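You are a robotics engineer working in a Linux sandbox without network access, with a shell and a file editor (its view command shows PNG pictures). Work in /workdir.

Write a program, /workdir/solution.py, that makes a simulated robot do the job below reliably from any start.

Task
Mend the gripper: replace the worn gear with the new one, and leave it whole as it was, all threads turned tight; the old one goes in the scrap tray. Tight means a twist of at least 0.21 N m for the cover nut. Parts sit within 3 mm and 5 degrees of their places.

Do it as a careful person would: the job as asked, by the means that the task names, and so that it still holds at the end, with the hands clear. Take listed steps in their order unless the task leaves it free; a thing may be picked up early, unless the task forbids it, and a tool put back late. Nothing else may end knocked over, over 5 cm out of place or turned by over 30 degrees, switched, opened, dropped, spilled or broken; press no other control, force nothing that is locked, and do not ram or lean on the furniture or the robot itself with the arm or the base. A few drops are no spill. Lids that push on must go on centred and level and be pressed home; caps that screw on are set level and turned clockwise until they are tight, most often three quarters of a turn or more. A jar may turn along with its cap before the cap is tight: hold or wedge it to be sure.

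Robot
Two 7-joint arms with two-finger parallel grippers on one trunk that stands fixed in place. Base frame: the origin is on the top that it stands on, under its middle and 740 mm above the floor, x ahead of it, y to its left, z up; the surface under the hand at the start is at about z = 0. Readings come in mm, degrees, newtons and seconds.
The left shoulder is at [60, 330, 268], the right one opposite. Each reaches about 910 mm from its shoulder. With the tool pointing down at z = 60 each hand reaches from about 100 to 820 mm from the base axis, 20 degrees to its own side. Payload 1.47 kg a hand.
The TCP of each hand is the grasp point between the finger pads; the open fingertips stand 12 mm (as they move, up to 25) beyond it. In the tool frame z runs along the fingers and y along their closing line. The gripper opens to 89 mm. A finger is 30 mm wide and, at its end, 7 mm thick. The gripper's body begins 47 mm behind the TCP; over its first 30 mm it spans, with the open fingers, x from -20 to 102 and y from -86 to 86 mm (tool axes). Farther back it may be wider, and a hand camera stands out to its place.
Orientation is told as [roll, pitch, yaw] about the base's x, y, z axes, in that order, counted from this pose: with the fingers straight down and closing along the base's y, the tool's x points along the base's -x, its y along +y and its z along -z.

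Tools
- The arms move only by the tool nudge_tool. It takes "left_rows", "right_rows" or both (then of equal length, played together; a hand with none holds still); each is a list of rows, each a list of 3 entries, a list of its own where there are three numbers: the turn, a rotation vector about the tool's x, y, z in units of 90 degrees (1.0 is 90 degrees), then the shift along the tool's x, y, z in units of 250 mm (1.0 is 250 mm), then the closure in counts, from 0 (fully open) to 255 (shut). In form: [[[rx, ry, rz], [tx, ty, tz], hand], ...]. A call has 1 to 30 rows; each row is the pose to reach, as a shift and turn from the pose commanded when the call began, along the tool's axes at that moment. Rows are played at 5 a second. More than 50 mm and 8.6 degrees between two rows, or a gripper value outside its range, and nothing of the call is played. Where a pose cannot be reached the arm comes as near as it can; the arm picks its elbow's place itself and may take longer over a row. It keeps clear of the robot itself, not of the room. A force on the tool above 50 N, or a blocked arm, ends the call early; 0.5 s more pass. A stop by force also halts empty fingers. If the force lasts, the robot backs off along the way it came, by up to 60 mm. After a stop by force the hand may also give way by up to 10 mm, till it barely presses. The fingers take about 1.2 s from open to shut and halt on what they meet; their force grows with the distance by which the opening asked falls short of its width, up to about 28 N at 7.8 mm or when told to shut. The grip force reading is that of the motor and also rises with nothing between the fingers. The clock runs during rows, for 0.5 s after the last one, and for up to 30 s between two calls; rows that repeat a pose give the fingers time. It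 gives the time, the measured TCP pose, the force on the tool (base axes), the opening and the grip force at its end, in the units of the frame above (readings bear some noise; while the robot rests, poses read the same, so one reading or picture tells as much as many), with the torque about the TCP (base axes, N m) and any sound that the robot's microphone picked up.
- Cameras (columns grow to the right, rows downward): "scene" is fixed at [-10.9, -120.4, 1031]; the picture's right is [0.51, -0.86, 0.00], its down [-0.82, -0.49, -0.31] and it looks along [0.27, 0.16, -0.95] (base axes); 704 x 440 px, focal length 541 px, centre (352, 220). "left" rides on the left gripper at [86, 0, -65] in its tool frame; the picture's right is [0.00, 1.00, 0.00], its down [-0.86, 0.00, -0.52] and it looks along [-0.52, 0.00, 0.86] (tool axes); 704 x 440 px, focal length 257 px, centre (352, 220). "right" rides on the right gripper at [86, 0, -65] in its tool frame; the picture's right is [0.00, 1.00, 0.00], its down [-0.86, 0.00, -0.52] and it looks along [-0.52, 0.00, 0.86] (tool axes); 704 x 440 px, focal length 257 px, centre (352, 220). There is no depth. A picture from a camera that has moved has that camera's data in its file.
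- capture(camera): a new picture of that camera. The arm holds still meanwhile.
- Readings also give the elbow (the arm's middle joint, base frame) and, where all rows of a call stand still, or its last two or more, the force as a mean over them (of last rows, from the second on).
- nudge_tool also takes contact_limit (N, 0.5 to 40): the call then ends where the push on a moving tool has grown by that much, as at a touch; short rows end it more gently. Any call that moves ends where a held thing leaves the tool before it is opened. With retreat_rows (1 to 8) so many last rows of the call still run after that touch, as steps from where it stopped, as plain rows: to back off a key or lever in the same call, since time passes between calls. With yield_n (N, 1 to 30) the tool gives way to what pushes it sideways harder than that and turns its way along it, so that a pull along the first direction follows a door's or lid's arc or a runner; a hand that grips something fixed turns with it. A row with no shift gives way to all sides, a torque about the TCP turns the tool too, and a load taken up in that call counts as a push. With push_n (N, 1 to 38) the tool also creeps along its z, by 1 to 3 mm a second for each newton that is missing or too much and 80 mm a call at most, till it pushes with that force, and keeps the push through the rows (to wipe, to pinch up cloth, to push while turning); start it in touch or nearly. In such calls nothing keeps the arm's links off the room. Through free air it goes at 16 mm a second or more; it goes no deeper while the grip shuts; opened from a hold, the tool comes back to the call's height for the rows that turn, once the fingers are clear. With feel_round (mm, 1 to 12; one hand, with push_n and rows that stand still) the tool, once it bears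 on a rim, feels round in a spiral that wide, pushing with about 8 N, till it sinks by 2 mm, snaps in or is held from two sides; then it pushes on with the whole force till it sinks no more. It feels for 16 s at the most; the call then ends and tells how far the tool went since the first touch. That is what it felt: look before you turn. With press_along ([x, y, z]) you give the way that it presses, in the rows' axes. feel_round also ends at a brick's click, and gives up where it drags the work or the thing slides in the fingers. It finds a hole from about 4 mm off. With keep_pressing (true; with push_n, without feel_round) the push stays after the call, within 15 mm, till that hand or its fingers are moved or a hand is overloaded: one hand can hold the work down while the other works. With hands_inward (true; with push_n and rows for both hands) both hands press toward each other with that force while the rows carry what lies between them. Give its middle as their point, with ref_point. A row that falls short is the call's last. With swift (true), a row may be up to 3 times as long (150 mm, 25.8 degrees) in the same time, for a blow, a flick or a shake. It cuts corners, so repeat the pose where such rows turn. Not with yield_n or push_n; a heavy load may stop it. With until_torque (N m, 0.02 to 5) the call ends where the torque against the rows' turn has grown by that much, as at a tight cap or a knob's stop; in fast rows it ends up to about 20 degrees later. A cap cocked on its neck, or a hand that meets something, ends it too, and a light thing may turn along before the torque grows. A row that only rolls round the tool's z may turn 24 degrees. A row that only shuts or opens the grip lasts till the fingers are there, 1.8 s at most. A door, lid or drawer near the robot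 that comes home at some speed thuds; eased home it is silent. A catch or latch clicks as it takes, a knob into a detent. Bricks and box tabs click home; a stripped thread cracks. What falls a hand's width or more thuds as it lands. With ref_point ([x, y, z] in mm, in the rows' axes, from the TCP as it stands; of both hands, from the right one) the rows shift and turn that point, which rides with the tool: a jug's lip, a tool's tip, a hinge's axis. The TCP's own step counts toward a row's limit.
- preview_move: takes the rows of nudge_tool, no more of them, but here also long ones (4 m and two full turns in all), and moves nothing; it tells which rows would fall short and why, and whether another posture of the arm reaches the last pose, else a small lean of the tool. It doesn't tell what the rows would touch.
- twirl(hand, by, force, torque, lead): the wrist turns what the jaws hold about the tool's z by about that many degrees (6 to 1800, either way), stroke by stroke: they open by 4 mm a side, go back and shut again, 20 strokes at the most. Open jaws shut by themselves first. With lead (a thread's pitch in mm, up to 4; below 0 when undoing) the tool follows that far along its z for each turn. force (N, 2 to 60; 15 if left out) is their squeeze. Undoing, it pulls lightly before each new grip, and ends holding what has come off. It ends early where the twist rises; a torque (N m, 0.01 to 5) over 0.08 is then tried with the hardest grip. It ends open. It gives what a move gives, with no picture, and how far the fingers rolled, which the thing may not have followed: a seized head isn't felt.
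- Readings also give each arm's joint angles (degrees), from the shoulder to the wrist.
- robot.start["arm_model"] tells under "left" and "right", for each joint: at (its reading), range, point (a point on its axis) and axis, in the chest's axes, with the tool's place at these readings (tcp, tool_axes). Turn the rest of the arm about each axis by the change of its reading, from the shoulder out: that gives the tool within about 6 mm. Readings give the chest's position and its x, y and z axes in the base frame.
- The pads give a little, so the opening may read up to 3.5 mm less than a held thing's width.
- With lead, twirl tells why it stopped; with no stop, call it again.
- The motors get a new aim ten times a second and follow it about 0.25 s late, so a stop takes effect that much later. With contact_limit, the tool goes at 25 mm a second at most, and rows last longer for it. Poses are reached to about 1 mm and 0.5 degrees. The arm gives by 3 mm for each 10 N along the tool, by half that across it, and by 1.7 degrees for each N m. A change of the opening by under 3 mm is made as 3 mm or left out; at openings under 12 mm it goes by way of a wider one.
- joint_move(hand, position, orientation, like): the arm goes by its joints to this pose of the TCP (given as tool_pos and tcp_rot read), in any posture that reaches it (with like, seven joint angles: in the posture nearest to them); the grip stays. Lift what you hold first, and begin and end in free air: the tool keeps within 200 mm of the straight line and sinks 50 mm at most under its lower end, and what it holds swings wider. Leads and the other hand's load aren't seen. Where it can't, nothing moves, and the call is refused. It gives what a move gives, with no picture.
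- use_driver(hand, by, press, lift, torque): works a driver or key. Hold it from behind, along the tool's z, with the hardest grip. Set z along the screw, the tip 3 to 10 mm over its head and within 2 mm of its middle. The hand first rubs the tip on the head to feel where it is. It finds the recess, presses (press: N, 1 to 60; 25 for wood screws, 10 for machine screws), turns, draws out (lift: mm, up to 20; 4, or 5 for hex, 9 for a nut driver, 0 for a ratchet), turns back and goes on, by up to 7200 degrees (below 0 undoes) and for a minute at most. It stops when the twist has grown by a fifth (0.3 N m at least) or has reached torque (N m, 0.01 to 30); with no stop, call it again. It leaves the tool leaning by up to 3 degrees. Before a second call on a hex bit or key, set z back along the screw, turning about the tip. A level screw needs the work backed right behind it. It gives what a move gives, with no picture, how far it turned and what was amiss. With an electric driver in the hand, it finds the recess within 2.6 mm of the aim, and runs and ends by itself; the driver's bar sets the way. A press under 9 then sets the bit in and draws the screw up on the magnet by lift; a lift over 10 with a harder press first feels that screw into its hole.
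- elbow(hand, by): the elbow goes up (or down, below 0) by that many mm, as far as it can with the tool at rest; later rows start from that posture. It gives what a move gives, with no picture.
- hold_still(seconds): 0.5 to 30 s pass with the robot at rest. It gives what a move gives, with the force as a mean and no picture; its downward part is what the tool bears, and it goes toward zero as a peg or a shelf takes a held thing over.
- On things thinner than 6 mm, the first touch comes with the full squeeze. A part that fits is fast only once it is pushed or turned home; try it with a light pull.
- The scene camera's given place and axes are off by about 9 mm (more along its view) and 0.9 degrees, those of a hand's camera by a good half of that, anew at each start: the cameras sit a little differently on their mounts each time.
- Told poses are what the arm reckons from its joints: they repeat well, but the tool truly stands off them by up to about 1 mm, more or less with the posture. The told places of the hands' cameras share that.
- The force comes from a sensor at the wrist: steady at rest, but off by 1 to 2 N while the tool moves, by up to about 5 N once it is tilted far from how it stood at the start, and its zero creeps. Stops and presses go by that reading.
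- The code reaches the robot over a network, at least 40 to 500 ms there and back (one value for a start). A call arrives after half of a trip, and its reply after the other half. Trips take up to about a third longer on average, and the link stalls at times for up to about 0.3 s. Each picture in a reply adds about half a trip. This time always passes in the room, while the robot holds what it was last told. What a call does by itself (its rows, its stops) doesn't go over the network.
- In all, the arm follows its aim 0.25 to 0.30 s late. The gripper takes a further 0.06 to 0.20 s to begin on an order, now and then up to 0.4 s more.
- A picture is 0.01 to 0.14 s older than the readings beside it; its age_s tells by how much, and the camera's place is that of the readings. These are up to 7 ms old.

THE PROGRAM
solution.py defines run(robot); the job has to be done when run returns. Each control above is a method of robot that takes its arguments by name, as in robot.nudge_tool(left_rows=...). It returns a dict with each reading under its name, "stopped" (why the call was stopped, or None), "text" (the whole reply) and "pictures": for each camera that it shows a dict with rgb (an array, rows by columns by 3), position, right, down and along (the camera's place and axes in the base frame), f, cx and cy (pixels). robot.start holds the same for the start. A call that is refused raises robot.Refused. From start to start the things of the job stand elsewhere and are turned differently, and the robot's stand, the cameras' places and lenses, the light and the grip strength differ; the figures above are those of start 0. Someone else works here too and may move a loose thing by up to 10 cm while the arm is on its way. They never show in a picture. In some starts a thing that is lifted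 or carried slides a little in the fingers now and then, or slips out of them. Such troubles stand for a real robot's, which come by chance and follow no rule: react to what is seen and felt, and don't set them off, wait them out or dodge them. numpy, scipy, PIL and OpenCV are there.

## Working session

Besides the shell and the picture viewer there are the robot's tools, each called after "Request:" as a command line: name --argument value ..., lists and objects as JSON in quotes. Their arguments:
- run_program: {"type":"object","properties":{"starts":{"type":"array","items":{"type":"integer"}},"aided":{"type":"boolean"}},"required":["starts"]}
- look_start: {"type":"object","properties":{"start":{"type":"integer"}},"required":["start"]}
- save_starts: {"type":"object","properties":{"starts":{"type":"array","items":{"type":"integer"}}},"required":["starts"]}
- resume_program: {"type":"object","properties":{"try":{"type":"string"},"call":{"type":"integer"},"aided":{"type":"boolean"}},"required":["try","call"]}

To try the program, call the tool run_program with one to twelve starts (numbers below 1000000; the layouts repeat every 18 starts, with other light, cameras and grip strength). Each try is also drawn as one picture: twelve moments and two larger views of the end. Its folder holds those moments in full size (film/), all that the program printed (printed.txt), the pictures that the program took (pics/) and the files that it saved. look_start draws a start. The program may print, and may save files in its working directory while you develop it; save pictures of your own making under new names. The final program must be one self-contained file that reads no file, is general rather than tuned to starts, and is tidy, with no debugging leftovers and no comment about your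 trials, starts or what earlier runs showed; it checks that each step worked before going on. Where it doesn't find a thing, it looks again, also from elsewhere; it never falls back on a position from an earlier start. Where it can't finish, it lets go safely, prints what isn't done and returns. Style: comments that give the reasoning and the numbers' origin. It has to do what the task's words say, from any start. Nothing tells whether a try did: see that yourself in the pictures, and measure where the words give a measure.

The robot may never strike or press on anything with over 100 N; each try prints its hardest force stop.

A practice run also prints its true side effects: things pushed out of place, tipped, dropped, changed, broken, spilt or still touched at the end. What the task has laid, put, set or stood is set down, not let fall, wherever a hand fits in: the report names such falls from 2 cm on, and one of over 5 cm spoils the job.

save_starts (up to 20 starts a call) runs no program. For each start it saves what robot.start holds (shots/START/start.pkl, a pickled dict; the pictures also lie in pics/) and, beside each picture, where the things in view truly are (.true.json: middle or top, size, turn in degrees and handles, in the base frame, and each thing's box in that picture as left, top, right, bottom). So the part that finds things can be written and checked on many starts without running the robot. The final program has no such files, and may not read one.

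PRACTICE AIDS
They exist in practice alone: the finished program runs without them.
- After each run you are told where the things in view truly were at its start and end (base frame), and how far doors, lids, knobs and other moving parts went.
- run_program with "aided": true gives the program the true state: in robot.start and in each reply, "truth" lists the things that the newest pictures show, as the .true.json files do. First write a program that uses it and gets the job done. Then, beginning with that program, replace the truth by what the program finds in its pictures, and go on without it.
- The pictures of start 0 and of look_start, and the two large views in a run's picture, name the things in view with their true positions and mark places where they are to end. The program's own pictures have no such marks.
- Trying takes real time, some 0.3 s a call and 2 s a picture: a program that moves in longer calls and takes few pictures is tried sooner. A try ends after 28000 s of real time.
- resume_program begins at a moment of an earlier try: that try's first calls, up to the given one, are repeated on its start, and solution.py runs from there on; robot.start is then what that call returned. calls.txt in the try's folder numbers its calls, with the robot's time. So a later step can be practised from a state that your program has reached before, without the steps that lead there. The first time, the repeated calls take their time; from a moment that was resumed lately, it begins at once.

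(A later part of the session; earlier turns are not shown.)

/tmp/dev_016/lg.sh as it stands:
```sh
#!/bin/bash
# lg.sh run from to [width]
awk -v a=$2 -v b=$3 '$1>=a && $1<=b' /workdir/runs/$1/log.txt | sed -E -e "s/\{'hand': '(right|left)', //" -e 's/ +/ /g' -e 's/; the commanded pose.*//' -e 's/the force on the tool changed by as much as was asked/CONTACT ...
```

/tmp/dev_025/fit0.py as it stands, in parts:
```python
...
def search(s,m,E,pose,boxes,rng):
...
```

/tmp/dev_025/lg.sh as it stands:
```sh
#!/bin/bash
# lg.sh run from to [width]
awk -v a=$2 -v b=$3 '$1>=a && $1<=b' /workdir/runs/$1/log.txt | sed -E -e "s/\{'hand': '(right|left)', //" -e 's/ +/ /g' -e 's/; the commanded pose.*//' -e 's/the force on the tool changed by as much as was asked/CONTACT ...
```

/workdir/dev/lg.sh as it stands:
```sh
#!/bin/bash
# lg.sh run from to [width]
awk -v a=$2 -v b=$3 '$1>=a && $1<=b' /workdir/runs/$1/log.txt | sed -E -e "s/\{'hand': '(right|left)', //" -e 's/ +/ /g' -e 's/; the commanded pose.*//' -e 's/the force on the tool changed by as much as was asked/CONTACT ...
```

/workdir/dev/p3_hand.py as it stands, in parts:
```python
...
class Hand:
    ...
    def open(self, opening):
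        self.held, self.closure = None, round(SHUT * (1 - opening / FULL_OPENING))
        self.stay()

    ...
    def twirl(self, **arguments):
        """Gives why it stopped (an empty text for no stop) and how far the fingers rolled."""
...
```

View /workdir/runs/029_start54/film.png

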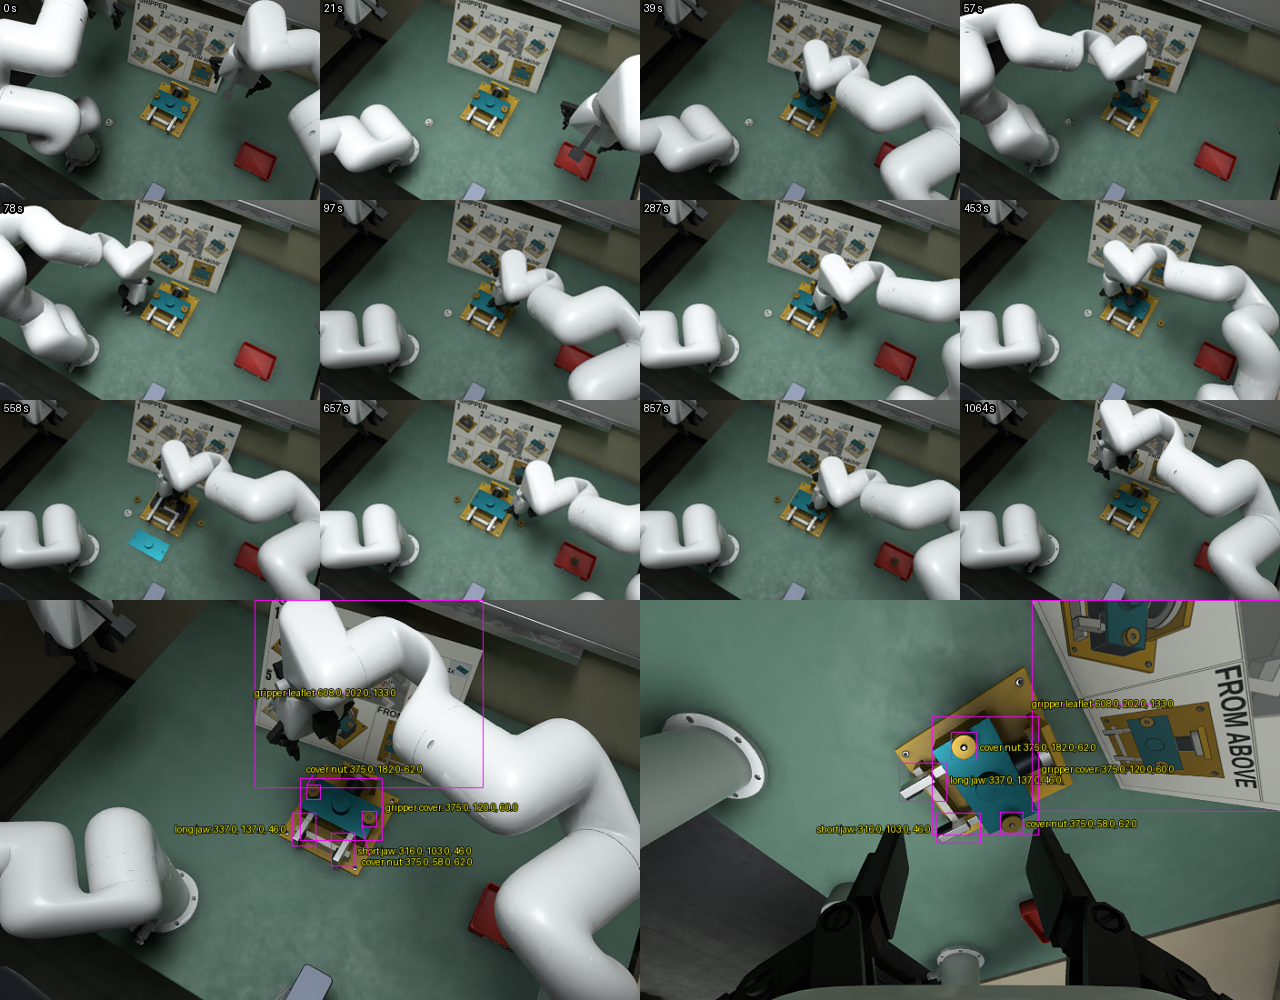

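```bash
cd /workdir; for s in 57 61; do echo == $s; grep -n "twirl\|> tighten\|< tighten" runs/029_start$s/log.txt | tail -14 | cut -c1-520; done; echo == 55; dev/lg.sh 029_start55 58 92 420 | cut -c1-420
```

```text
== 57
81:  44  390.4    . twirl r 0r {'hand': 'right', 'by': -1430.0, 'force': 40, 'lead': -1.0} p [275.6, 182.0, 88.2] [-0.2, -0.8, 77.3] w 40.8 g 0.0 F [0.0, 0.0, -0.1] Tz 0.02 e 470 q [19, 41, 57, 105, -42, 57, -163] fingers rolled: -910.0 | strokes: 6
85:  47  421.2    . twirl r 0r {'hand': 'right', 'by': -520.0, 'force': 40, 'lead': -1.0} p [275.7, 181.3, 94.5] [-0.1, 0.1, 77.0] w 27.6 g 27.2 F [0.0, 0.0, -0.7] Tz 0.03 e 472 q [19, 41, 57, 104, -40, 58, -164] fingers rolled: -370.0 | strokes: 3 | stopped: it has come off its thread and is still held
301: 141  608.8    > tighten (first nut) 
302: 142  674.3      . twirl r 0r {'hand': 'right', 'by': 1800, 'force': 30, 'lead': 1.0, 'torque': 0.26} p [275.9, 58.0, 84.5] [0.3, -0.8, 89.9] w 41.6 g 0.0 F [0.1, -0.1, 0.0] Tz 0.04 e 551 q [39, 8, 22, 134, -4, 38, 154] fingers rolled: 1050.0 | strokes: 7
305: 144  745.6      . twirl r 0r {'hand': 'right', 'by': 1800, 'force': 30, 'lead': 1.0, 'torque': 0.26} p [275.7, 58.4, 83.4] [0.4, -0.5, 90.8] w 40.8 g 0.1 F [0.0, -0.1, 0.0] Tz 0.04 e 550 q [44, 9, 16, 133, -3, 38, 152] fingers rolled: 1050.0 | strokes: 7
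308: 146  766.2      . twirl r 0r {'hand': 'right', 'by': 1800, 'force': 30, 'lead': 1.0, 'torque': 0.26} p [275.3, 58.4, 83.6] [0.0, -0.2, 149.8] w 41.2 g 0.0 F [0.1, -0.1, 0.0] Tz 0.03 e 550 q [39, 9, 22, 133, -5, 39, 95] fingers rolled: 83.0 | strokes: 3 | stopped: the twist at the wrist rose to the torque asked for
311: 148  808.4      . twirl r 0r {'hand': 'right', 'by': 1800, 'force': 30, 'lead': 1.0, 'torque': 0.26} p [275.1, 58.6, 80.0] [-0.2, 0.0, 147.5] w 41.6 g 0.0 F [0.1, -0.2, 0.0] Tz 0.03 e 549 q [40, 9, 20, 134, -5, 38, 97] fingers rolled: 261.0 | strokes: 6 | stopped: the twist at the wrist rose to the torque asked for
314: 149  812.1    < tighten True
357: 167  837.8    > tighten (second nut) 
358: 168  903.6      . twirl r 0r {'hand': 'right', 'by': 1800, 'force': 30, 'lead': 1.0, 'torque': 0.26} p [275.6, 182.1, 87.4] [-0.7, 0.6, 86.4] w 42.0 g 0.1 F [0.0, -0.2, 0.0] Tz 0.03 e 508 q [70, 26, -2, 106, 0, 48, 161] fingers rolled: 1060.0 | strokes: 7
361: 170  975.5      . twirl r 0r {'hand': 'right', 'by': 1800, 'force': 30, 'lead': 1.0, 'torque': 0.26} p [275.9, 182.9, 82.9] [0.2, 0.3, 87.1] w 40.8 g 0.1 F [0.0, -0.4, -0.2] Tz 0.02 e 506 q [70, 27, -3, 106, 2, 48, 159] fingers rolled: 1060.0 | strokes: 7
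364: 172  998.7      . twirl r 0r {'hand': 'right', 'by': 1800, 'force': 30, 'lead': 1.0, 'torque': 0.26} p [275.1, 182.1, 83.0] [0.0, 0.1, 176.9] w 42.0 g 0.2 F [-0.1, -0.2, -0.2] Tz 0.02 e 507 q [56, 27, 13, 107, -8, 47, 76] fingers rolled: 108.0 | strokes: 3 | stopped: the twist at the wrist rose to the torque asked for
367: 174 1016.2      . twirl r 0r {'hand': 'right', 'by': 1800, 'force': 30, 'lead': 1.0, 'torque': 0.26} p [275.7, 182.1, 83.0] [0.0, 0.0, -149.1] w 41.2 g 0.1 F [0.0, -0.1, 0.0] Tz 0.02 e 505 q [50, 28, 19, 107, -12, 48, 44] fingers rolled: 35.0 | strokes: 2 | stopped: the twist at the wrist rose to the torque asked for
370: 175 1018.2    < tighten True
== 61
135:  68  477.9    . twirl r 0r {'hand': 'right', 'by': -1430.0, 'force': 40, 'lead': -1.0} p [275.0, 181.8, 88.5] [0.0, -0.3, 77.3] w 41.2 g 0.1 F [1.1, -0.1, -0.2] Tz 0.02 e 469 q [19, 41, 57, 105, -41, 57, -164] fingers rolled: -910.0 | strokes: 6
139:  71  533.6    . twirl r 0r {'hand': 'right', 'by': -520.0, 'force': 40, 'lead': -1.0} p [274.9, 181.4, 94.3] [0.2, -0.1, -12.8] w 27.5 g 23.2 F [1.2, -0.3, -0.9] Tz 0.01 e 496 q [31, 32, 42, 106, -27, 52, -82] fingers rolled: -520.0 | strokes: 6 | stopped: it has come off its thread and is still held
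354: 164  721.4    > tighten (first nut) 
355: 165  789.3      . twirl r 0r {'hand': 'right', 'by': 1800, 'force': 30, 'lead': 1.0, 'torque': 0.26} p [274.8, 57.5, 86.2] [0.6, 0.1, 50.1] w 41.2 g 0.1 F [1.6, 0.5, -0.4] Tz -0.01 e 457 q [-41, -49, 96, 129, 59, 63, 150] fingers rolled: 1090.0 | strokes: 7
359: 168  858.1      . twirl r 0r {'hand': 'right', 'by': 1800, 'force': 30, 'lead': 1.0, 'torque': 0.26} p [274.9, 57.9, 84.6] [0.3, -0.2, 50.2] w 42.0 g 0.1 F [1.5, 0.4, -0.1] Tz -0.01 e 457 q [-41, -49, 96, 129, 58, 62, 150] fingers rolled: 910.0 | strokes: 6
363: 171  894.8      . twirl r 0r {'hand': 'right', 'by': 1800, 'force': 30, 'lead': 1.0, 'torque': 0.26} p [274.9, 57.9, 83.3] [0.0, 0.3, -148.5] w 42.0 g 0.0 F [1.4, 0.2, 0.0] Tz -0.01 e 543 q [-61, -16, 122, 133, 21, 40, 14] fingers rolled: 192.0 | strokes: 4 | stopped: the twist at the wrist rose to the torque asked for
366: 173  951.7      . twirl r 0r {'hand': 'right', 'by': 1800, 'force': 30, 'lead': 1.0, 'torque': 0.26} p [275.1, 58.0, 83.5] [0.0, -0.1, -114.4] w 42.0 g 0.0 F [1.3, 0.7, -0.3] Tz -0.02 e 544 q [-64, -15, 125, 133, 18, 40, -18] fingers rolled: 403.0 | strokes: 7 | stopped: the twist at the wrist rose to the torque asked for
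369: 174  952.9    < tighten True
412: 192  982.4    > tighten (second nut) 
413: 193 1049.8      . twirl r 0r {'hand': 'right', 'by': 1800, 'force': 30, 'lead': 1.0, 'torque': 0.26} p [275.3, 181.6, 86.2] [-0.2, -0.4, -95.3] w 42.0 g 0.2 F [1.3, 0.4, -0.1] Tz -0.02 e 500 q [-86, -30, 150, 106, 19, 50, -30] fingers rolled: 883.0 | strokes: 6
416: 195 1130.3      . twirl r 0r {'hand': 'right', 'by': 1800, 'force': 30, 'lead': 1.0, 'torque': 0.26} p [275.2, 181.7, 83.9] [0.1, -0.3, -94.6] w 42.0 g 0.1 F [1.4, 0.7, 0.2] Tz -0.01 e 500 q [-87, -29, 152, 106, 18, 49, -30] fingers rolled: 1062.0 | strokes: 7
419: 197 1172.2      . twirl r 0r {'hand': 'right', 'by': 1800, 'force': 30, 'lead': 1.0, 'torque': 0.26} p [274.4, 182.1, 82.6] [0.0, -0.4, 170.8] w 41.2 g 0.1 F [1.4, 0.5, -0.2] Tz -0.01 e 447 q [-61, -48, 116, 104, 50, 62, 45] fingers rolled: 341.0 | strokes: 6 | stopped: the twist at the wrist rose to the torque asked for
422: 199 1188.2      . twirl r 0r {'hand': 'right', 'by': 1800, 'force': 30, 'lead': 1.0, 'torque': 0.26} p [274.9, 181.7, 82.9] [-0.1, 0.1, -117.5] w 41.2 g 0.1 F [1.6, 0.4, -0.1] Tz -0.01 e 473 q [-67, -40, 126, 105, 39, 56, -20] fingers rolled: 1.0 | strokes: 2 | stopped: the twist at the wrist rose to the torque asked for
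425: 200 1189.4    < tighten True
== 55
 58 311.2 . nudge r 2r p [419.8, -175.5, 114.8] [0.2, 0.1, -36.7] w 47.6 g 0.0 F [-0.3, 0.2, -0.2] Tz 0.0 e 564 q [17, -5, 6, 143, 1, 42, -121] 
 59 314.9 . nudge r 14r p [277.9, -29.8, 114.3] [0.1, -0.4, -126.4] w 47.6 g 0.0 F [-0.2, 0.0, 0.3] Tz -0.01 e 564 q [23, -10, 31, 146, 7, 42, -5] 
 60 317.5 . nudge r 8r {'contact_limit': 8} p [278.3, -31.0, 82.8] [0.0, 0.1, -125.9] w 47.6 g 0.0 F [-0.5, 0.1, 0.2] Tz 0.0 e 564 q [23, -5, 32, 148, 4, 35, -3] 
 60 317.5 < reach_for True
 61 387.2 . twirl r 0r 'by': -1800.0, 'force': 40, 'lead': -1.0} p [278.2, -30.4, 84.5] [-0.1, 0.1, 23.6] w 42.1 g 0.0 F [-0.4, 0.3, 0.3] Tz 0.01 e 564 q [34, -4, 20, 148, 2, 36, -151] fingers rolled: -870.0 | strokes: 6
 61 387.2 > centre_on_nut (second nut,57.42) 
 62 392.7 . nudge r 23r p [278.3, -30.7, 85.7] [-0.2, -0.1, -125.8] w 42.1 g 0.1 F [-0.2, 0.6, 0.1] Tz 0.0 e 564 q [27, -5, 28, 148, 4, 36, -3] 
 63 461.0 . twirl r 0r 'by': -1470.0, 'force': 40, 'lead': -1.0} p [278.2, -30.5, 87.9] [0.0, -0.2, 23.9] w 41.2 g 0.0 F [-0.3, 0.7, 0.1] Tz -0.01 e 564 q [36, -5, 18, 148, 2, 36, -152] fingers rolled: -870.0 | strokes: 6
 63 461.0 > centre_on_nut (second nut,59.83) 
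 64 466.5 . nudge r 23r p [277.8, -31.0, 88.8] [0.1, 0.1, -126.0] w 41.2 g 0.0 F [-0.3, 0.4, 0.2] Tz -0.01 e 564 q [28, -5, 27, 148, 4, 37, -3] 
 65 529.6 . twirl r 0r 'by': -600.0, 'force': 40, 'lead': -1.0} p [277.9, -29.5, 90.1] [0.1, 0.2, -79.6] w 41.2 g 0.0 F [-0.4, 0.5, -0.1] Tz -0.01 e 564 q [31, -5, 23, 148, 4, 37, -49] fingers rolled: -588.0 | strokes: 6
 65 529.6 > centre_on_nut (second nut,61.00) 
 66 532.2 . nudge r 8r p [278.0, -30.4, 89.2] [0.0, -0.1, -126.0] w 41.2 g 0.0 F [-0.5, 0.6, 0.4] Tz 0.0 e 564 q [28, -5, 26, 148, 4, 37, -3] 
 66 532.2 > pull_off (second nut) 
 67 534.1 . nudge r 2r p [278.2, -30.3, 89.3] [0.0, -0.1, -125.9] w 27.6 g 20.7 F [0.2, 0.4, 0.5] Tz 0.01 e 564 q [28, -5, 26, 148, 4, 37, -3] 
 68 535.8 . nudge r 5r {'contact_limit': 10} p [278.0, -30.6, 89.3] [0.0, -0.2, -125.9] w 27.1 g 21.4 F [0.1, 0.3, 0.1] Tz -0.01 e 564 q [28, -5, 26, 148, 4, 37, -3] stop@4: CONTACT
 69 537.5 . nudge r 2r p [278.0, -30.6, 89.2] [0.0, -0.2, -125.9] w 42.8 g 0.1 F [-0.3, 0.4, 0.1] Tz -0.01 e 564 q [28, -5, 26, 148, 4, 37, -3] 
 69 537.5 > centre_on_nut (second nut,61.00) 
 70 538.9 . nudge r 2r p [278.0, -30.6, 89.2] [0.0, -0.2, -125.9] w 42.8 g 0.0 F [-0.3, 0.3, 0.1] Tz 0.0 e 564 q [28, -5, 26, 148, 4, 37, -3] 
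 70 538.9 < pull_off False
 71 593.6 . twirl r 0r 'by': -360.0, 'force': 40, 'lead': -1.0} p [278.0, -30.5, 90.4] [0.1, -0.2, -127.7] w 42.1 g 0.0 F [-0.4, 0.7, 0.3] Tz 0.0 e 564 q [28, -5, 26, 148, 4, 37, -1] fingers rolled: -360.0 | strokes: 6
 71 593.6 > centre_on_nut (second nut,61.00) 
 72 594.9 . nudge r 2r p [277.8, -30.8, 89.3] [0.1, -0.2, -126.1] w 42.1 g 0.1 F [-0.4, 0.7, 0.0] Tz -0.01 e 564 q [28, -5, 26, 148, 4, 37, -3] 
 72 594.9 > pull_off (second nut) 
 73 596.9 . nudge r 2r p [277.8, -30.7, 89.3] [0.1, -0.2, -126.1] w 27.6 g 20.6 F [-0.6, 0.7, 0.3] Tz 0.0 e 564 q [28, -5, 26, 148, 4, 37, -3] 
 74 598.5 . nudge r 5r {'contact_limit': 10} p [277.7, -30.9, 89.3] [0.1, -0.3, -126.2] w 27.1 g 21.1 F [-0.7, 1.0, 0.1] Tz -0.01 e 564 q [28, -5, 26, 148, 4, 37, -3] stop@4: CONTACT
 75 600.3 . nudge r 2r p [277.7, -30.9, 89.2] [0.1, -0.3, -126.2] w 42.8 g 0.0 F [-0.5, 0.6, 0.1] Tz 0.01 e 564 q [28, -5, 26, 148, 4, 37, -3] 
 75 600.3 > centre_on_nut (second nut,61.00) 
 76 601.7 . nudge r 2r p [277.6, -31.1, 89.2] [0.0, 0.2, -126.2] w 42.8 g 0.0 F [-0.6, 0.6, 0.0] Tz 0.0 e 564 q [28, -6, 26, 148, 4, 36, -3] 
 76 601.7 < pull_off False
 77 655.8 . twirl r 0r 'by': -360.0, 'force': 40, 'lead': -1.0} p [278.8, -29.8, 90.2] [-0.3, 0.0, -125.6] w 41.6 g 0.0 F [-0.4, 0.7, -0.1] Tz 0.01 e 564 q [28, -5, 26, 148, 4, 37, -4] fingers rolled: -360.0 | strokes: 6
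 77 655.8 > centre_on_nut (second nut,61.00) 
 78 657.1 . nudge r 2r p [278.2, -30.9, 89.1] [-0.3, 0.0, -126.2] w 41.6 g 0.0 F [-0.2, 1.0, -0.1] Tz 0.01 e 564 q [28, -5, 26, 148, 4, 37, -3] 
 78 657.1 > pull_off (second nut) 
 79 658.9 . nudge r 2r p [278.2, -30.8, 89.2] [-0.3, 0.0, -126.1] w 27.6 g 20.5 F [-0.5, 0.8, -0.1] Tz 0.01 e 564 q [28, -5, 26, 148, 4, 37, -3] 
 80 660.5 . nudge r 5r {'contact_limit': 10} p [278.0, -31.0, 89.2] [-0.3, 0.0, -126.2] w 27.1 g 21.7 F [-0.3, 0.9, 0.1] Tz 0.0 e 564 q [28, -5, 26, 148, 4, 37, -3] stop@4: CONTACT
 81 662.3 . nudge r 2r p [278.0, -31.0, 89.1] [-0.3, 0.0, -126.2] w 42.8 g 0.0 F [-0.3, 0.7, -0.2] Tz 0.01 e 564 q [28, -5, 26, 148, 4, 37, -3] 
 81 662.3 > centre_on_nut (second nut,61.00) 
 82 663.6 . nudge r 2r p [277.9, -31.0, 89.1] [0.2, 0.0, -126.1] w 42.8 g 0.1 F [-0.4, 0.7, 0.3] Tz 0.01 e 564 q [28, -5, 26, 148, 4, 37, -2] 
 82 663.6 < pull_off False
 83 718.3 . twirl r 0r 'by': -360.0, 'force': 40, 'lead': -1.0} p [277.7, -31.1, 89.4] [0.1, 0.4, -125.6] w 41.6 g 0.2 F [-0.5, 0.5, 0.1] Tz 0.01 e 564 q [28, -6, 26, 149, 4, 36, -3] fingers rolled: -360.0 | strokes: 7
 83 718.3 > centre_on_nut (second nut,61.00) 
 84 719.6 . nudge r 2r p [277.8, -31.0, 89.4] [0.2, -0.1, -126.1] w 41.6 g 0.1 F [-0.4, 0.5, -0.3] Tz 0.0 e 564 q [28, -5, 26, 148, 4, 37, -3] 
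 84 719.6 > pull_off (second nut) 
 85 721.6 . nudge r 2r p [277.8, -31.0, 89.4] [0.2, -0.1, -126.1] w 27.6 g 21.1 F [-0.6, 0.5, 0.0] Tz 0.0 e 564 q [28, -5, 26, 148, 4, 37, -3] 
 86 723.3 . nudge r 5r {'contact_limit': 10} p [277.7, -31.2, 89.2] [0.2, -0.1, -126.1] w 27.6 g 20.8 F [-0.4, 0.6, 0.2] Tz 0.01 e 564 q [28, -6, 26, 148, 4, 37, -3] stop@4: CONTACT
 87 725.0 . nudge r 2r p [278.0, -30.4, 89.1] [0.2, -0.1, -126.1] w 42.8 g 0.2 F [-0.3, 0.7, 0.2] Tz 0.02 e 564 q [28, -5, 26, 148, 4, 37, -2] 
 87 725.0 > centre_on_nut (second nut,61.00) 
 88 726.4 . nudge r 2r p [278.0, -30.3, 89.2] [0.2, -0.1, -126.1] w 42.8 g 0.0 F [-0.4, 0.6, 0.2] Tz 0.01 e 564 q [28, -5, 26, 148, 4, 37, -2] 
 88 726.4 < pull_off False
 89 735.9 . twirl r 0r 'by': -360.0, 'force': 40, 'lead': -1.0} p [278.6, -30.8, 94.6] [0.1, 0.2, 23.7] w 27.6 g 21.3 F [-0.2, 0.6, -0.7] Tz 0.0 e 565 q [37, -6, 17, 148, 3, 38, -152] fingers rolled: -150.0 | strokes: 2 | stopped: it has come off its thread and is still held
 89 735.9 > put_aside (right) 
 89 735.9 > lift_out (right) 
 90 738.2 . nudge r 7r {'contact_limit': 15} p [278.7, -30.6, 112.0] [0.1, 0.2, 23.7] w 27.6 g 21.1 F [-0.4, 0.5, -1.0] Tz 0.0 e 565 q [37, -8, 17, 147, 4, 41, -153] 
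 90 738.2 > lay_down (right,0.00) 
 90 738.2 > free_spot (second nut,right,0.00) 
 90 738.2 < free_spot [204. 8. 0. 0. 0. -0.]
 90 738.2 > carry (right,[204. 8. 0. 0. 0. -0.],336.91,0.00) 
 91 742.2 . nudge r 8r p [204.0, 7.9, 65.8] [-0.1, 0.1, -22.8] w 27.6 g 20.9 F [-0.4, 0.7, -0.9] Tz 0.0 e 562 q [39, -2, 28, 150, 2, 32, -92] 
 91 742.2 > lower (right,0) 
 92 744.4 . nudge r 6r {'contact_limit': 5} p [203.9, 7.8, 42.3] [-0.2, 0.1, -22.8] w 27.6 g 21.1 F [-0.3, 0.8, -0.8] Tz 0.0 e 558 q [39, 3, 27, 150, -3, 28, -88] 
```

```bash
cd /workdir; python3 - <<'EOF'
import re,glob
rows=[]
for f in sorted(glob.glob('runs/02[2569]_start*/log.txt')):
    seq=[];prev=None
    for l in open(f):
        m=re.search(r" p \[([-\d., ]+)\]",l)
        if 'twirl' in l and "'lead': 1.0" in l:
            p=eval('['+m.group(1)+']'); r=float(re.search(r'rolled: ([-\d.]+)',l).group(1)); s=int(re.search(r'strokes: (\d+)',l).group(1))
            T='T' if 'torque asked' in l else ''
            if T or seq: seq.append(f"{r:.0f}/{s}{T}(dz{p[2]-prev[2]:+.1f} dxy{((p[0]-prev[0])**2+(p[1]-prev[1])**2)**.5:.1f})")
        if m: prev=eval('['+m.group(1)+']')
        if '< tighten' in l:
            rows.append((f.split('/')[1],seq)); seq=[]
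n=0
for name,seq in rows:
    big=any(int(s.split('/')[0])>70 for s in seq[1:])
    n+=big
    if big or abs(float(re.search(r'dz([-+\d.]+)',seq[-1]).group(1)))>1.5: print(name,' '.join(seq))
print(n,len(rows))
import collections
print(collections.Counter(s[-1].split('/')[1].split('T')[0] for _,s in rows if s))
print(sorted(int(s[-1].split('/')[0]) for _,s in rows if s))
EOF
ls dev; 
```

```text
022_start18 85/3T(dz-0.5 dxy0.2) 90/3T(dz-0.5 dxy1.3)
022_start27 112/3T(dz-0.2 dxy0.0) 91/3T(dz-0.8 dxy0.8)
022_start27 233/4T(dz-1.8 dxy0.4) 119/3T(dz-0.9 dxy0.8)
026_start43 268/4T(dz-1.1 dxy1.3) 233/8T(dz-2.6 dxy0.6)
029_start57 83/3T(dz-0.3 dxy0.6) 261/6T(dz-3.3 dxy0.3)
029_start61 192/4T(dz-0.3 dxy0.1) 403/7T(dz+0.4 dxy1.0)
6 87
Counter({'2': 81, '3': 3, '8': 1, '6': 1, '7': 1})
[0, 0, 0, 1, 1, 1, 1, 1, 1, 1, 1, 1, 1, 1, 1, 1, 1, 1, 1, 1, 1, 1, 1, 1, 1, 1, 1, 1, 1, 1, 1, 2, 10, 10, 10, 10, 10, 10, 11, 11, 11, 11, 15, 16, 17, 17, 17, 20, 20, 20, 20, 21, 21, 21, 21, 21, 21, 21, 21, 21, 21, 21, 21, 21, 21, 22, 22, 22, 22, 28, 28, 28, 28, 29, 31, 35, 50, 51, 51, 51, 54, 90, 91, 119, 233, 261, 403]
build.sh
drops.py
ed.py
exp_drop.py
exp_edge.py
exp_tumble.py
fit0.py
kin.py
last.sh
lg.sh
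lib0.py
mont.py
off.py
offjob.py
old.py
p1_base.py
p2_vision.py
p3_hand.py
p4_job.py
p9_debug.py
sum.py
```

```bash
cd /workdir; python3 - <<'EOF'
import re,glob
for f in sorted(glob.glob('runs/02[2569]_start*/log.txt')):
    seq=[];g=0
    out=[]
    for l in open(f):
        if 'twirl' in l and "'lead': -1.0" in l:
            r=float(re.search(r'rolled: ([-\d.]+)',l).group(1)); s=int(re.search(r'strokes: (\d+)',l).group(1))
            by=float(re.search(r"'by': ([-\d.]+)",l).group(1))
            seq.append(f"{-r:.0f}/{s}{'H' if 'still held' in l else ''}")
        if '< pull_off' in l: seq.append('P'+l.split()[-1][0])
        if '> put_aside' in l and seq: out.append(seq); seq=[]
    for s in out:
        if len(s)>4 or 'PF' in s: print(f.split('/')[1],' '.join(s))
EOF
grep -n "twirl" runs/029_start55/log.txt | cut -c1-330
```

```text
029_start55 870/6 870/6 588/6 PF 360/6 PF 360/6 PF 360/7 PF 150/2H
95:  47  176.5    . twirl r 0r {'hand': 'right', 'by': -1800.0, 'force': 40, 'lead': -1.0} p [365.9, -118.6, 86.5] [0.7, 0.0, 5.0] w 41.6 g 0.1 F [-0.3, 0.2, 0.2] Tz 0.0 e 564 q [17, -4, 18, 148, 3, 36, -153] fingers rolled: -870.0 | strokes: 6
98:  49  251.5    . twirl r 0r {'hand': 'right', 'by': -1470.0, 'force': 40, 'lead': -1.0} p [365.7, -118.1, 88.6] [-0.1, -0.2, 5.3] w 41.2 g 0.0 F [-0.3, 0.3, -0.2] Tz 0.0 e 564 q [23, -5, 12, 148, 1, 36, -152] fingers rolled: -870.0 | strokes: 6
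101:  51  294.5    . twirl r 0r {'hand': 'right', 'by': -600.0, 'force': 40, 'lead': -1.0} p [365.4, -118.5, 93.3] [0.1, -0.1, 5.0] w 27.1 g 20.6 F [-0.4, 0.4, -0.3] Tz -0.01 e 565 q [25, -5, 10, 148, 2, 37, -152] fingers rolled: -510.0 | strokes: 4 | stopped: it has come off its thread and is still held
123:  61  387.2    . twirl r 0r {'hand': 'right', 'by': -1800.0, 'force': 40, 'lead': -1.0} p [278.2, -30.4, 84.5] [-0.1, 0.1, 23.6] w 42.1 g 0.0 F [-0.4, 0.3, 0.3] Tz 0.01 e 564 q [34, -4, 20, 148, 2, 36, -151] fingers rolled: -870.0 | strokes: 6
126:  63  461.0    . twirl r 0r {'hand': 'right', 'by': -1470.0, 'force': 40, 'lead': -1.0} p [278.2, -30.5, 87.9] [0.0, -0.2, 23.9] w 41.2 g 0.0 F [-0.3, 0.7, 0.1] Tz -0.01 e 564 q [36, -5, 18, 148, 2, 36, -152] fingers rolled: -870.0 | strokes: 6
129:  65  529.6    . twirl r 0r {'hand': 'right', 'by': -600.0, 'force': 40, 'lead': -1.0} p [277.9, -29.5, 90.1] [0.1, 0.2, -79.6] w 41.2 g 0.0 F [-0.4, 0.5, -0.1] Tz -0.01 e 564 q [31, -5, 23, 148, 4, 37, -49] fingers rolled: -588.0 | strokes: 6
139:  71  593.6    . twirl r 0r {'hand': 'right', 'by': -360.0, 'force': 40, 'lead': -1.0} p [278.0, -30.5, 90.4] [0.1, -0.2, -127.7] w 42.1 g 0.0 F [-0.4, 0.7, 0.3] Tz 0.0 e 564 q [28, -5, 26, 148, 4, 37, -1] fingers rolled: -360.0 | strokes: 6
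149:  77  655.8    . twirl r 0r {'hand': 'right', 'by': -360.0, 'force': 40, 'lead': -1.0} p [278.8, -29.8, 90.2] [-0.3, 0.0, -125.6] w 41.6 g 0.0 F [-0.4, 0.7, -0.1] Tz 0.01 e 564 q [28, -5, 26, 148, 4, 37, -4] fingers rolled: -360.0 | strokes: 6
159:  83  718.3    . twirl r 0r {'hand': 'right', 'by': -360.0, 'force': 40, 'lead': -1.0} p [277.7, -31.1, 89.4] [0.1, 0.4, -125.6] w 41.6 g 0.2 F [-0.5, 0.5, 0.1] Tz 0.01 e 564 q [28, -6, 26, 149, 4, 36, -3] fingers rolled: -360.0 | strokes: 7
169:  89  735.9    . twirl r 0r {'hand': 'right', 'by': -360.0, 'force': 40, 'lead': -1.0} p [278.6, -30.8, 94.6] [0.1, 0.2, 23.7] w 27.6 g 21.3 F [-0.2, 0.6, -0.7] Tz 0.0 e 565 q [37, -6, 17, 148, 3, 38, -152] fingers rolled: -150.0 | strokes: 2 | stopped: it has come off its thread and is still held
380: 180 1003.9      . twirl r 0r {'hand': 'right', 'by': 1800, 'force': 30, 'lead': 1.0, 'torque': 0.26} p [366.0, -118.1, 84.4] [0.3, 0.5, 54.9] w 42.1 g 0.0 F [-0.4, 0.9, 0.2] Tz 0.02 e 564 q [11, -4, 23, 148, 3, 37, 158] fingers rolled: 1060.0 | strokes: 7
383: 182 1076.1      . twirl r 0r {'hand': 'right', 'by': 1800, 'force': 30, 'lead': 1.0, 'torque': 0.26} p [365.9, -118.4, 84.7] [0.8, 0.1, 53.9] w 42.3 g 0.1 F [-0.3, 0.7, 0.5] Tz 0.01 e 564 q [11, -4, 24, 148, 4, 36, 158] fingers rolled: 1060.0 | strokes: 7
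386: 184 1153.1      . twirl r 0r {'hand': 'right', 'by': 1800, 'force': 30, 'lead': 1.0, 'torque': 0.26} p [365.5, -116.7, 80.5] [-0.1, 0.3, -77.8] w 40.7 g 0.0 F [-0.4, 0.8, 0.2] Tz 0.02 e 563 q [21, -3, 14, 148, 2, 35, -69] fingers rolled: 443.0 | strokes: 9 | stopped: the twist at the wrist rose to the torque asked for
389: 186 1169.3      . twirl r 0r {'hand': 'right', 'by': 1800, 'force': 30, 'lead': 1.0, 'torque': 0.26} p [366.1, -117.9, 82.8] [0.0, 0.0, -149.6] w 41.2 g 0.1 F [-0.4, 0.4, 0.0] Tz 0.01 e 564 q [18, -4, 17, 148, 2, 36, 3] fingers rolled: 1.0 | strokes: 2 | stopped: the twist at the wrist rose to the torque asked for
437: 207 1272.5      . twirl r 0r {'hand': 'right', 'by': 1800, 'force': 30, 'lead': 1.0, 'torque': 0.26} p [277.7, -30.6, 84.5] [-0.6, -0.4, 73.4] w 42.1 g 0.1 F [-0.4, 0.6, 0.2] Tz 0.02 e 564 q [19, -5, 36, 149, 5, 35, 157] fingers rolled: 1060.0 | strokes: 7
440: 209 1343.7      . twirl r 0r {'hand': 'right', 'by': 1800, 'force': 30, 'lead': 1.0, 'torque': 0.26} p [277.9, -30.3, 82.4] [-0.5, -0.6, 73.3] w 41.2 g 0.0 F [-0.7, 0.8, 0.1] Tz 0.01 e 564 q [18, -5, 36, 149, 5, 34, 157] fingers rolled: 1060.0 | strokes: 7
443: 211 1367.3      . twirl r 0r {'hand': 'right', 'by': 1800, 'force': 30, 'lead': 1.0, 'torque': 0.26} p [278.9, -30.4, 83.2] [0.0, 0.0, -178.5] w 42.3 g 0.0 F [-0.7, 0.9, 0.1] Tz 0.01 e 564 q [25, -4, 29, 148, 4, 36, 50] fingers rolled: 113.0 | strokes: 3 | stopped: the twist at the wrist rose to the torque asked for
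446: 213 1383.2      . twirl r 0r {'hand': 'right', 'by': 1800, 'force': 30, 'lead': 1.0, 'torque': 0.26} p [278.6, -30.0, 82.7] [0.0, 0.0, -142.4] w 42.3 g 0.1 F [-0.8, 0.6, -0.1] Tz 0.01 e 564 q [27, -4, 27, 148, 3, 35, 14] fingers rolled: 11.0 | strokes: 2 | stopped: the twist at the wrist rose to the torque asked for
```

```bash
cd /workdir; sed -n 60,74p runs/029_start55/calls.txt | cut -c1-150; cp solution.py /tmp/sol_029.py; cat > solution.py <<'EOF'
def show(tag, r):
    print(tag, r["t"], r["right_tool_pos"], r["right_tcp_rot"], r["right_gripper_width"], r["right_contact_force"], r["right_wrist_torque"], r.get("fingers rolled"), r.get("strokes"), r.get("stopped"))
def nut(robot):
    r = robot.capture(camera="right")
    print("   ", [(t["centre"], t["yaw"], t["foot_top_z"]) for t in r["truth"] if t["name"] == "cover nut" and abs(t["centre"][0] - 278) < 20])
def run(robot):
    nut(robot)
    for by in (-60, -120, -200, -360, -720):
        r = robot.twirl(hand="right", by=by, force=40, lead=-1.0)
        show(by, r); nut(robot)
        if r["stopped"]: break
EOF
```

```text
60 317.5 s nudge_tool
61 387.2 s twirl
62 392.7 s nudge_tool
63 461.0 s twirl
64 466.5 s nudge_tool
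65 529.6 s twirl
66 532.2 s nudge_tool
67 534.1 s nudge_tool
68 535.8 s nudge_tool
69 537.5 s nudge_tool
70 538.9 s nudge_tool
71 593.6 s twirl
72 594.9 s nudge_tool
73 596.9 s nudge_tool
74 598.5 s nudge_tool
```

Request:
resume_program --try "029_start55" --call 70 --aided true

```text
start 55: the program ran to its end; ended at 610 s after 7 calls; force stops 0; side effects: grip nut0 is still touched; picture: runs/030_start55/film.png
truly, at the start (base frame, mm): short jaw middle [292.0, -128.0, 46.0], turned -45.0 degrees; long jaw middle [282.0, -89.0, 46.0], turned -45.0 degrees; new gear middle [153.0, 227.0, 11.0], turned 8.0 degrees; gripper cover middle [322.0, -74.0, 60.0], turned -45.0 degrees; cover nut middle [278.0, -30.0, 63.0], turned -45.0 degrees; cover nut middle [366.0, -118.0, 63.0], turned -45.0 degrees; grip scrap top [562.0, -371.0, 4.0], turned -45.0 degrees; gripper leaflet middle [566.0, 13.0, 133.0], turned -58.0 degrees; scrap tray middle [562.0, -371.0, 15.0], turned -45.0 degrees
truly, at the end (base frame, mm): short jaw middle [292.0, -128.0, 46.0], turned -45.0 degrees; long jaw middle [282.0, -89.0, 46.0], turned -45.0 degrees; new gear middle [244.0, 65.0, 11.0], turned 1.0 degrees; gripper cover middle [322.0, -74.0, 60.0], turned -45.0 degrees; cover nut middle [278.0, -31.0, 74.0], turned 156.0 degrees; cover nut middle [420.0, -175.0, 8.0], turned 5.0 degrees; grip scrap top [562.0, -371.0, 4.0], turned -45.0 degrees; gripper leaflet middle [566.0, 13.0, 133.0], turned -58.0 degrees
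    [([278.0, -30.0, 69.0], 24.0, [61.0, 77.0])]
-60 554.2 [278.2, -30.7, 88.7] [0.0, -0.1, -66.9] 41.2 [-0.8, 0.7, -0.2] [-0.11, -0.13, -0.01] -60.0 2 None
    [([278.0, -30.0, 69.0], 26.0, [61.0, 77.0])]
-120 574.3 [279.4, -30.8, 89.0] [0.2, 0.1, -6.9] 42.3 [-0.4, 0.4, 0.1] [-0.06, -0.06, 0.0] -120.0 3 None
    [([278.0, -30.0, 69.0], 26.0, [61.0, 77.0])]
-200 609.2 [278.0, -30.4, 94.0] [-0.1, 0.1, 10.8] 26.9 [-0.3, 0.7, -0.7] [-0.11, -0.05, -0.01] -200.0 5 it has come off its thread and is still held
    [([278.0, -31.0, 74.0], 156.0, [66.0, 82.0])]
```

```bash
cd /workdir; cat > solution.py <<'EOF'
def show(tag, r):
    print(tag, r["t"], r["right_tool_pos"], r["right_tcp_rot"], r["right_gripper_width"], r["right_contact_force"], r["right_wrist_torque"], r.get("stopped"))
def nut(robot):
    r = robot.capture(camera="right")
    print("   ", [(t["centre"], t["yaw"], t["tilt"], t["foot_top_z"]) for t in r["truth"] if t["name"] == "cover nut" and abs(t["centre"][0] - 278) < 20])
def run(robot):
    nut(robot)
    show("shut", robot.nudge_tool(right_rows=[[[0,0,0],[0,0,0],255]]*2)); nut(robot)
    for k in range(4):
        show("turn", robot.nudge_tool(right_rows=[[[0,0,-min(i,4)*5/90],[0,0,0],255] for i in range(1,7)])); nut(robot)
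    for k in range(3):
        show("turn+pull", robot.nudge_tool(right_rows=[[[0,0,-min(i,4)*5/90],[0,0,-min(i,4)*0.4/250],255] for i in range(1,7)])); nut(robot)
EOF
```

```text
(no output)
```

Request:
resume_program --try "029_start55" --call 70 --aided true

```text
start 55: the program ran to its end; ended at 562 s after 17 calls; force stops 0; side effects: grip nut0 is still touched; picture: runs/031_start55/film.png
truly, at the start (base frame, mm): short jaw middle [292.0, -128.0, 46.0], turned -45.0 degrees; long jaw middle [282.0, -89.0, 46.0], turned -45.0 degrees; new gear middle [153.0, 227.0, 11.0], turned 8.0 degrees; gripper cover middle [322.0, -74.0, 60.0], turned -45.0 degrees; cover nut middle [278.0, -30.0, 63.0], turned -45.0 degrees; cover nut middle [366.0, -118.0, 63.0], turned -45.0 degrees; grip scrap top [562.0, -371.0, 4.0], turned -45.0 degrees; gripper leaflet middle [566.0, 13.0, 133.0], turned -58.0 degrees; scrap tray middle [562.0, -371.0, 15.0], turned -45.0 degrees
truly, at the end (base frame, mm): short jaw middle [292.0, -128.0, 46.0], turned -45.0 degrees; long jaw middle [282.0, -89.0, 46.0], turned -45.0 degrees; new gear middle [244.0, 65.0, 11.0], turned 1.0 degrees; gripper cover middle [322.0, -74.0, 60.0], turned -45.0 degrees; cover nut middle [277.0, -30.0, 72.0], turned 66.0 degrees; cover nut middle [420.0, -175.0, 8.0], turned 5.0 degrees; gripper leaflet middle [566.0, 13.0, 133.0], turned -58.0 degrees
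    [([278.0, -30.0, 69.0], 24.0, 0, [61.0, 77.0])]
shut 541.4 [277.9, -30.6, 88.9] [0.0, -0.2, -126.2] 27.1 [-0.6, 0.3, 0.5] [-0.06, -0.06, 0.02] None
    [([278.0, -30.0, 69.0], 24.0, 0, [61.0, 77.0])]
turn 544.4 [278.0, -30.5, 88.9] [0.0, -0.1, -106.5] 27.6 [-0.3, 0.6, 0.2] [-0.08, -0.1, -0.15] None
    [([278.0, -30.0, 69.0], 26.0, 0, [61.0, 77.0])]
turn 547.2 [278.1, -30.7, 88.8] [0.0, -0.1, -86.2] 27.1 [-0.4, 0.3, 0.4] [-0.06, -0.07, 0.03] None
    [([278.0, -30.0, 69.0], 26.0, 0, [61.0, 77.0])]
turn 550.0 [278.3, -30.9, 88.8] [0.0, -0.1, -66.4] 28.1 [0.1, 0.6, 0.0] [-0.1, -0.03, -0.14] None
    [([278.0, -30.0, 69.0], 26.0, 0, [61.0, 77.0])]
turn 552.8 [278.2, -30.5, 88.8] [0.0, -0.1, -46.5] 26.9 [-0.8, 0.9, 0.5] [-0.09, -0.07, -0.15] None
    [([278.0, -30.0, 69.0], 26.0, 0, [61.0, 77.0])]
turn+pull 555.6 [278.4, -30.5, 90.5] [0.1, -0.1, -26.1] 28.1 [-0.5, 0.7, 0.0] [-0.1, -0.06, 0.01] None
    [([278.0, -30.0, 69.0], 27.0, 0, [61.0, 77.0])]
turn+pull 558.4 [278.0, -30.7, 92.1] [0.1, 0.0, -6.3] 28.1 [-0.5, 0.8, -0.5] [-0.12, -0.08, 0.01] None
    [([278.0, -30.0, 71.0], 46.0, 0, [63.0, 79.0])]
turn+pull 561.2 [277.5, -30.6, 93.6] [0.1, 0.0, 13.6] 28.1 [-0.3, 0.4, -0.8] [-0.07, -0.05, -0.01] None
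    [([277.0, -30.0, 72.0], 66.0, 0, [64.0, 80.0])]
```

```bash
cd /workdir; cat > solution.py <<'EOF'
def show(tag, r):
    print(tag, r["t"], r["right_tool_pos"], r["right_tcp_rot"], r["right_gripper_width"], r["right_contact_force"], r["right_wrist_torque"], r.get("stopped"))
def nut(robot):
    r = robot.capture(camera="right")
    print("   ", [(t["centre"], t["yaw"], t["tilt"], t["foot_top_z"]) for t in r["truth"] if t["name"] == "cover nut" and abs(t["centre"][0] - 278) < 20])
def run(robot):
    nut(robot)
    show("shut", robot.nudge_tool(right_rows=[[[0,0,0],[0,0,0],255]]*2)); nut(robot)
    show("turn+pull", robot.nudge_tool(right_rows=[[[0,0,-min(i,9)*60/9/90],[0,0,-min(i,9)*4/9/250],255] for i in range(1,11)], contact_limit=10)); nut(robot)
    show("pull", robot.nudge_tool(right_rows=[[[0,0,0],[0,0,-min(i,3)*5/3/250],255] for i in range(1,5)], contact_limit=10)); nut(robot)
EOF
```

```text
(no output)
```

Request:
resume_program --try "029_start55" --call 70 --aided true

```text
start 55: the program ran to its end; ended at 548 s after 7 calls; force stops 0; side effects: grip nut0 is still touched; picture: runs/032_start55/film.png
truly, at the start (base frame, mm): short jaw middle [292.0, -128.0, 46.0], turned -45.0 degrees; long jaw middle [282.0, -89.0, 46.0], turned -45.0 degrees; new gear middle [153.0, 227.0, 11.0], turned 8.0 degrees; gripper cover middle [322.0, -74.0, 60.0], turned -45.0 degrees; cover nut middle [278.0, -30.0, 63.0], turned -45.0 degrees; cover nut middle [366.0, -118.0, 63.0], turned -45.0 degrees; grip scrap top [562.0, -371.0, 4.0], turned -45.0 degrees; gripper leaflet middle [566.0, 13.0, 133.0], turned -58.0 degrees; scrap tray middle [562.0, -371.0, 15.0], turned -45.0 degrees
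truly, at the end (base frame, mm): short jaw middle [292.0, -128.0, 46.0], turned -45.0 degrees; long jaw middle [282.0, -89.0, 46.0], turned -45.0 degrees; new gear middle [244.0, 65.0, 11.0], turned 1.0 degrees; gripper cover middle [322.0, -74.0, 60.0], turned -45.0 degrees; cover nut middle [278.0, -31.0, 76.0], turned 50.0 degrees; gripper leaflet middle [566.0, 13.0, 133.0], turned -58.0 degrees
    [([278.0, -30.0, 69.0], 24.0, 0, [61.0, 77.0])]
shut 541.5 [277.9, -30.6, 88.9] [0.0, -0.2, -126.2] 27.1 [-0.6, 0.3, 0.3] [-0.05, -0.06, 0.02] None
    [([278.0, -30.0, 69.0], 24.0, 0, [61.0, 77.0])]
turn+pull 545.2 [278.2, -31.1, 93.1] [0.1, 0.1, -66.3] 27.6 [-0.7, 0.5, -0.5] [-0.07, -0.1, 0.0] None
    [([278.0, -31.0, 71.0], 50.0, 0, [63.0, 79.0])]
pull 547.5 [277.7, -31.4, 98.1] [0.1, 0.1, -66.4] 27.6 [-0.5, 0.5, -0.4] [-0.07, -0.08, 0.0] None
    [([278.0, -31.0, 76.0], 50.0, 0, [68.0, 84.0])]
```

```bash
cd /workdir; grep -h "'JAW'" runs/02[2569]_start*/log.txt | sed 's/.*sup \([0-9.]*\).*/\1/' | sort -n | awk '{a[NR]=$1} END{print NR, a[1],a[2],a[3],a[4],a[5],a[6],a[7],a[8],a[10],a[int(NR/10)],a[int(NR/2)]}'; grep -h "< mesh_phase" runs/02[2569]_start*/log.txt | awk '{print $NF}' | sort -n | tr '\n' ' '; echo; grep -H "'JAW'" runs/02[2569]_start*/log.txt | grep "sup 0\.[0-6]" | cut -c1-200; awk 'length>120{print FILENAME": "FNR": "length}' dev/p[1-4]*.py
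```

```text
182 0.50 0.60 0.60 0.62 0.70 0.70 0.72 0.78 0.78 0.85 1.00
-7.76 -5.45 -1.85 -1.83 -1.55 -1.12 -1.07 -0.94 -0.93 -0.87 -0.86 -0.84 -0.83 -0.82 -0.80 -0.79 -0.78 -0.78 -0.67 -0.67 -0.67 -0.66 -0.65 -0.60 -0.60 -0.59 -0.59 -0.53 -0.52 -0.52 -0.48 -0.48 -0.48 -0.47 -0.45 -0.44 -0.42 -0.42 -0.42 -0.41 -0.40 -0.39 -0.38 -0.38 -0.38 -0.37 -0.35 -0.35 -0.35 -0.33 -0.32 -0.32 -0.32 -0.31 -0.30 -0.28 -0.27 -0.27 -0.25 -0.25 -0.25 -0.21 -0.20 -0.20 -0.19 -0.17 -0.17 -0.14 -0.14 -0.13 -0.12 -0.12 -0.12 -0.10 -0.10 -0.08 -0.07 -0.06 -0.06 -0.00 0.05 0.06 0.16 0.16 0.17 0.24 0.28 0.29 0.33 0.37 0.46 
runs/022_start23/log.txt: 130  570.8        fit (shot130) ['JAW'] [274.25  75.23   0.09   0.     0.   359.89] d [-0.4  -0.26  0.    0.    0.    0.  ] sup 0.62 
runs/022_start23/log.txt: 151  606.1        fit (shot151) ['JAW'] [274.33  75.09   0.09   0.     0.   359.89] d [-0.32 -0.4   0.    0.    0.    0.  ] sup 0.60 
runs/025_start39/log.txt: 100  566.0        fit (shot100) ['JAW'] [274.48  76.15  -0.01   0.     0.    -0.05] d [-0.3  0.1  0.   0.   0.   0. ] sup 0.60 
runs/026_start44/log.txt:  99  544.8        fit (shot99) ['JAW'] [275.86  73.55   0.01   0.     0.    -0.03] d [ 0.5  -2.12  0.    0.    0.    0.  ] sup 0.50 
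dev/p2_vision.py: 332: 121
dev/p4_job.py: 331: 123
dev/p4_job.py: 535: 128
dev/p4_job.py: 571: 125
```

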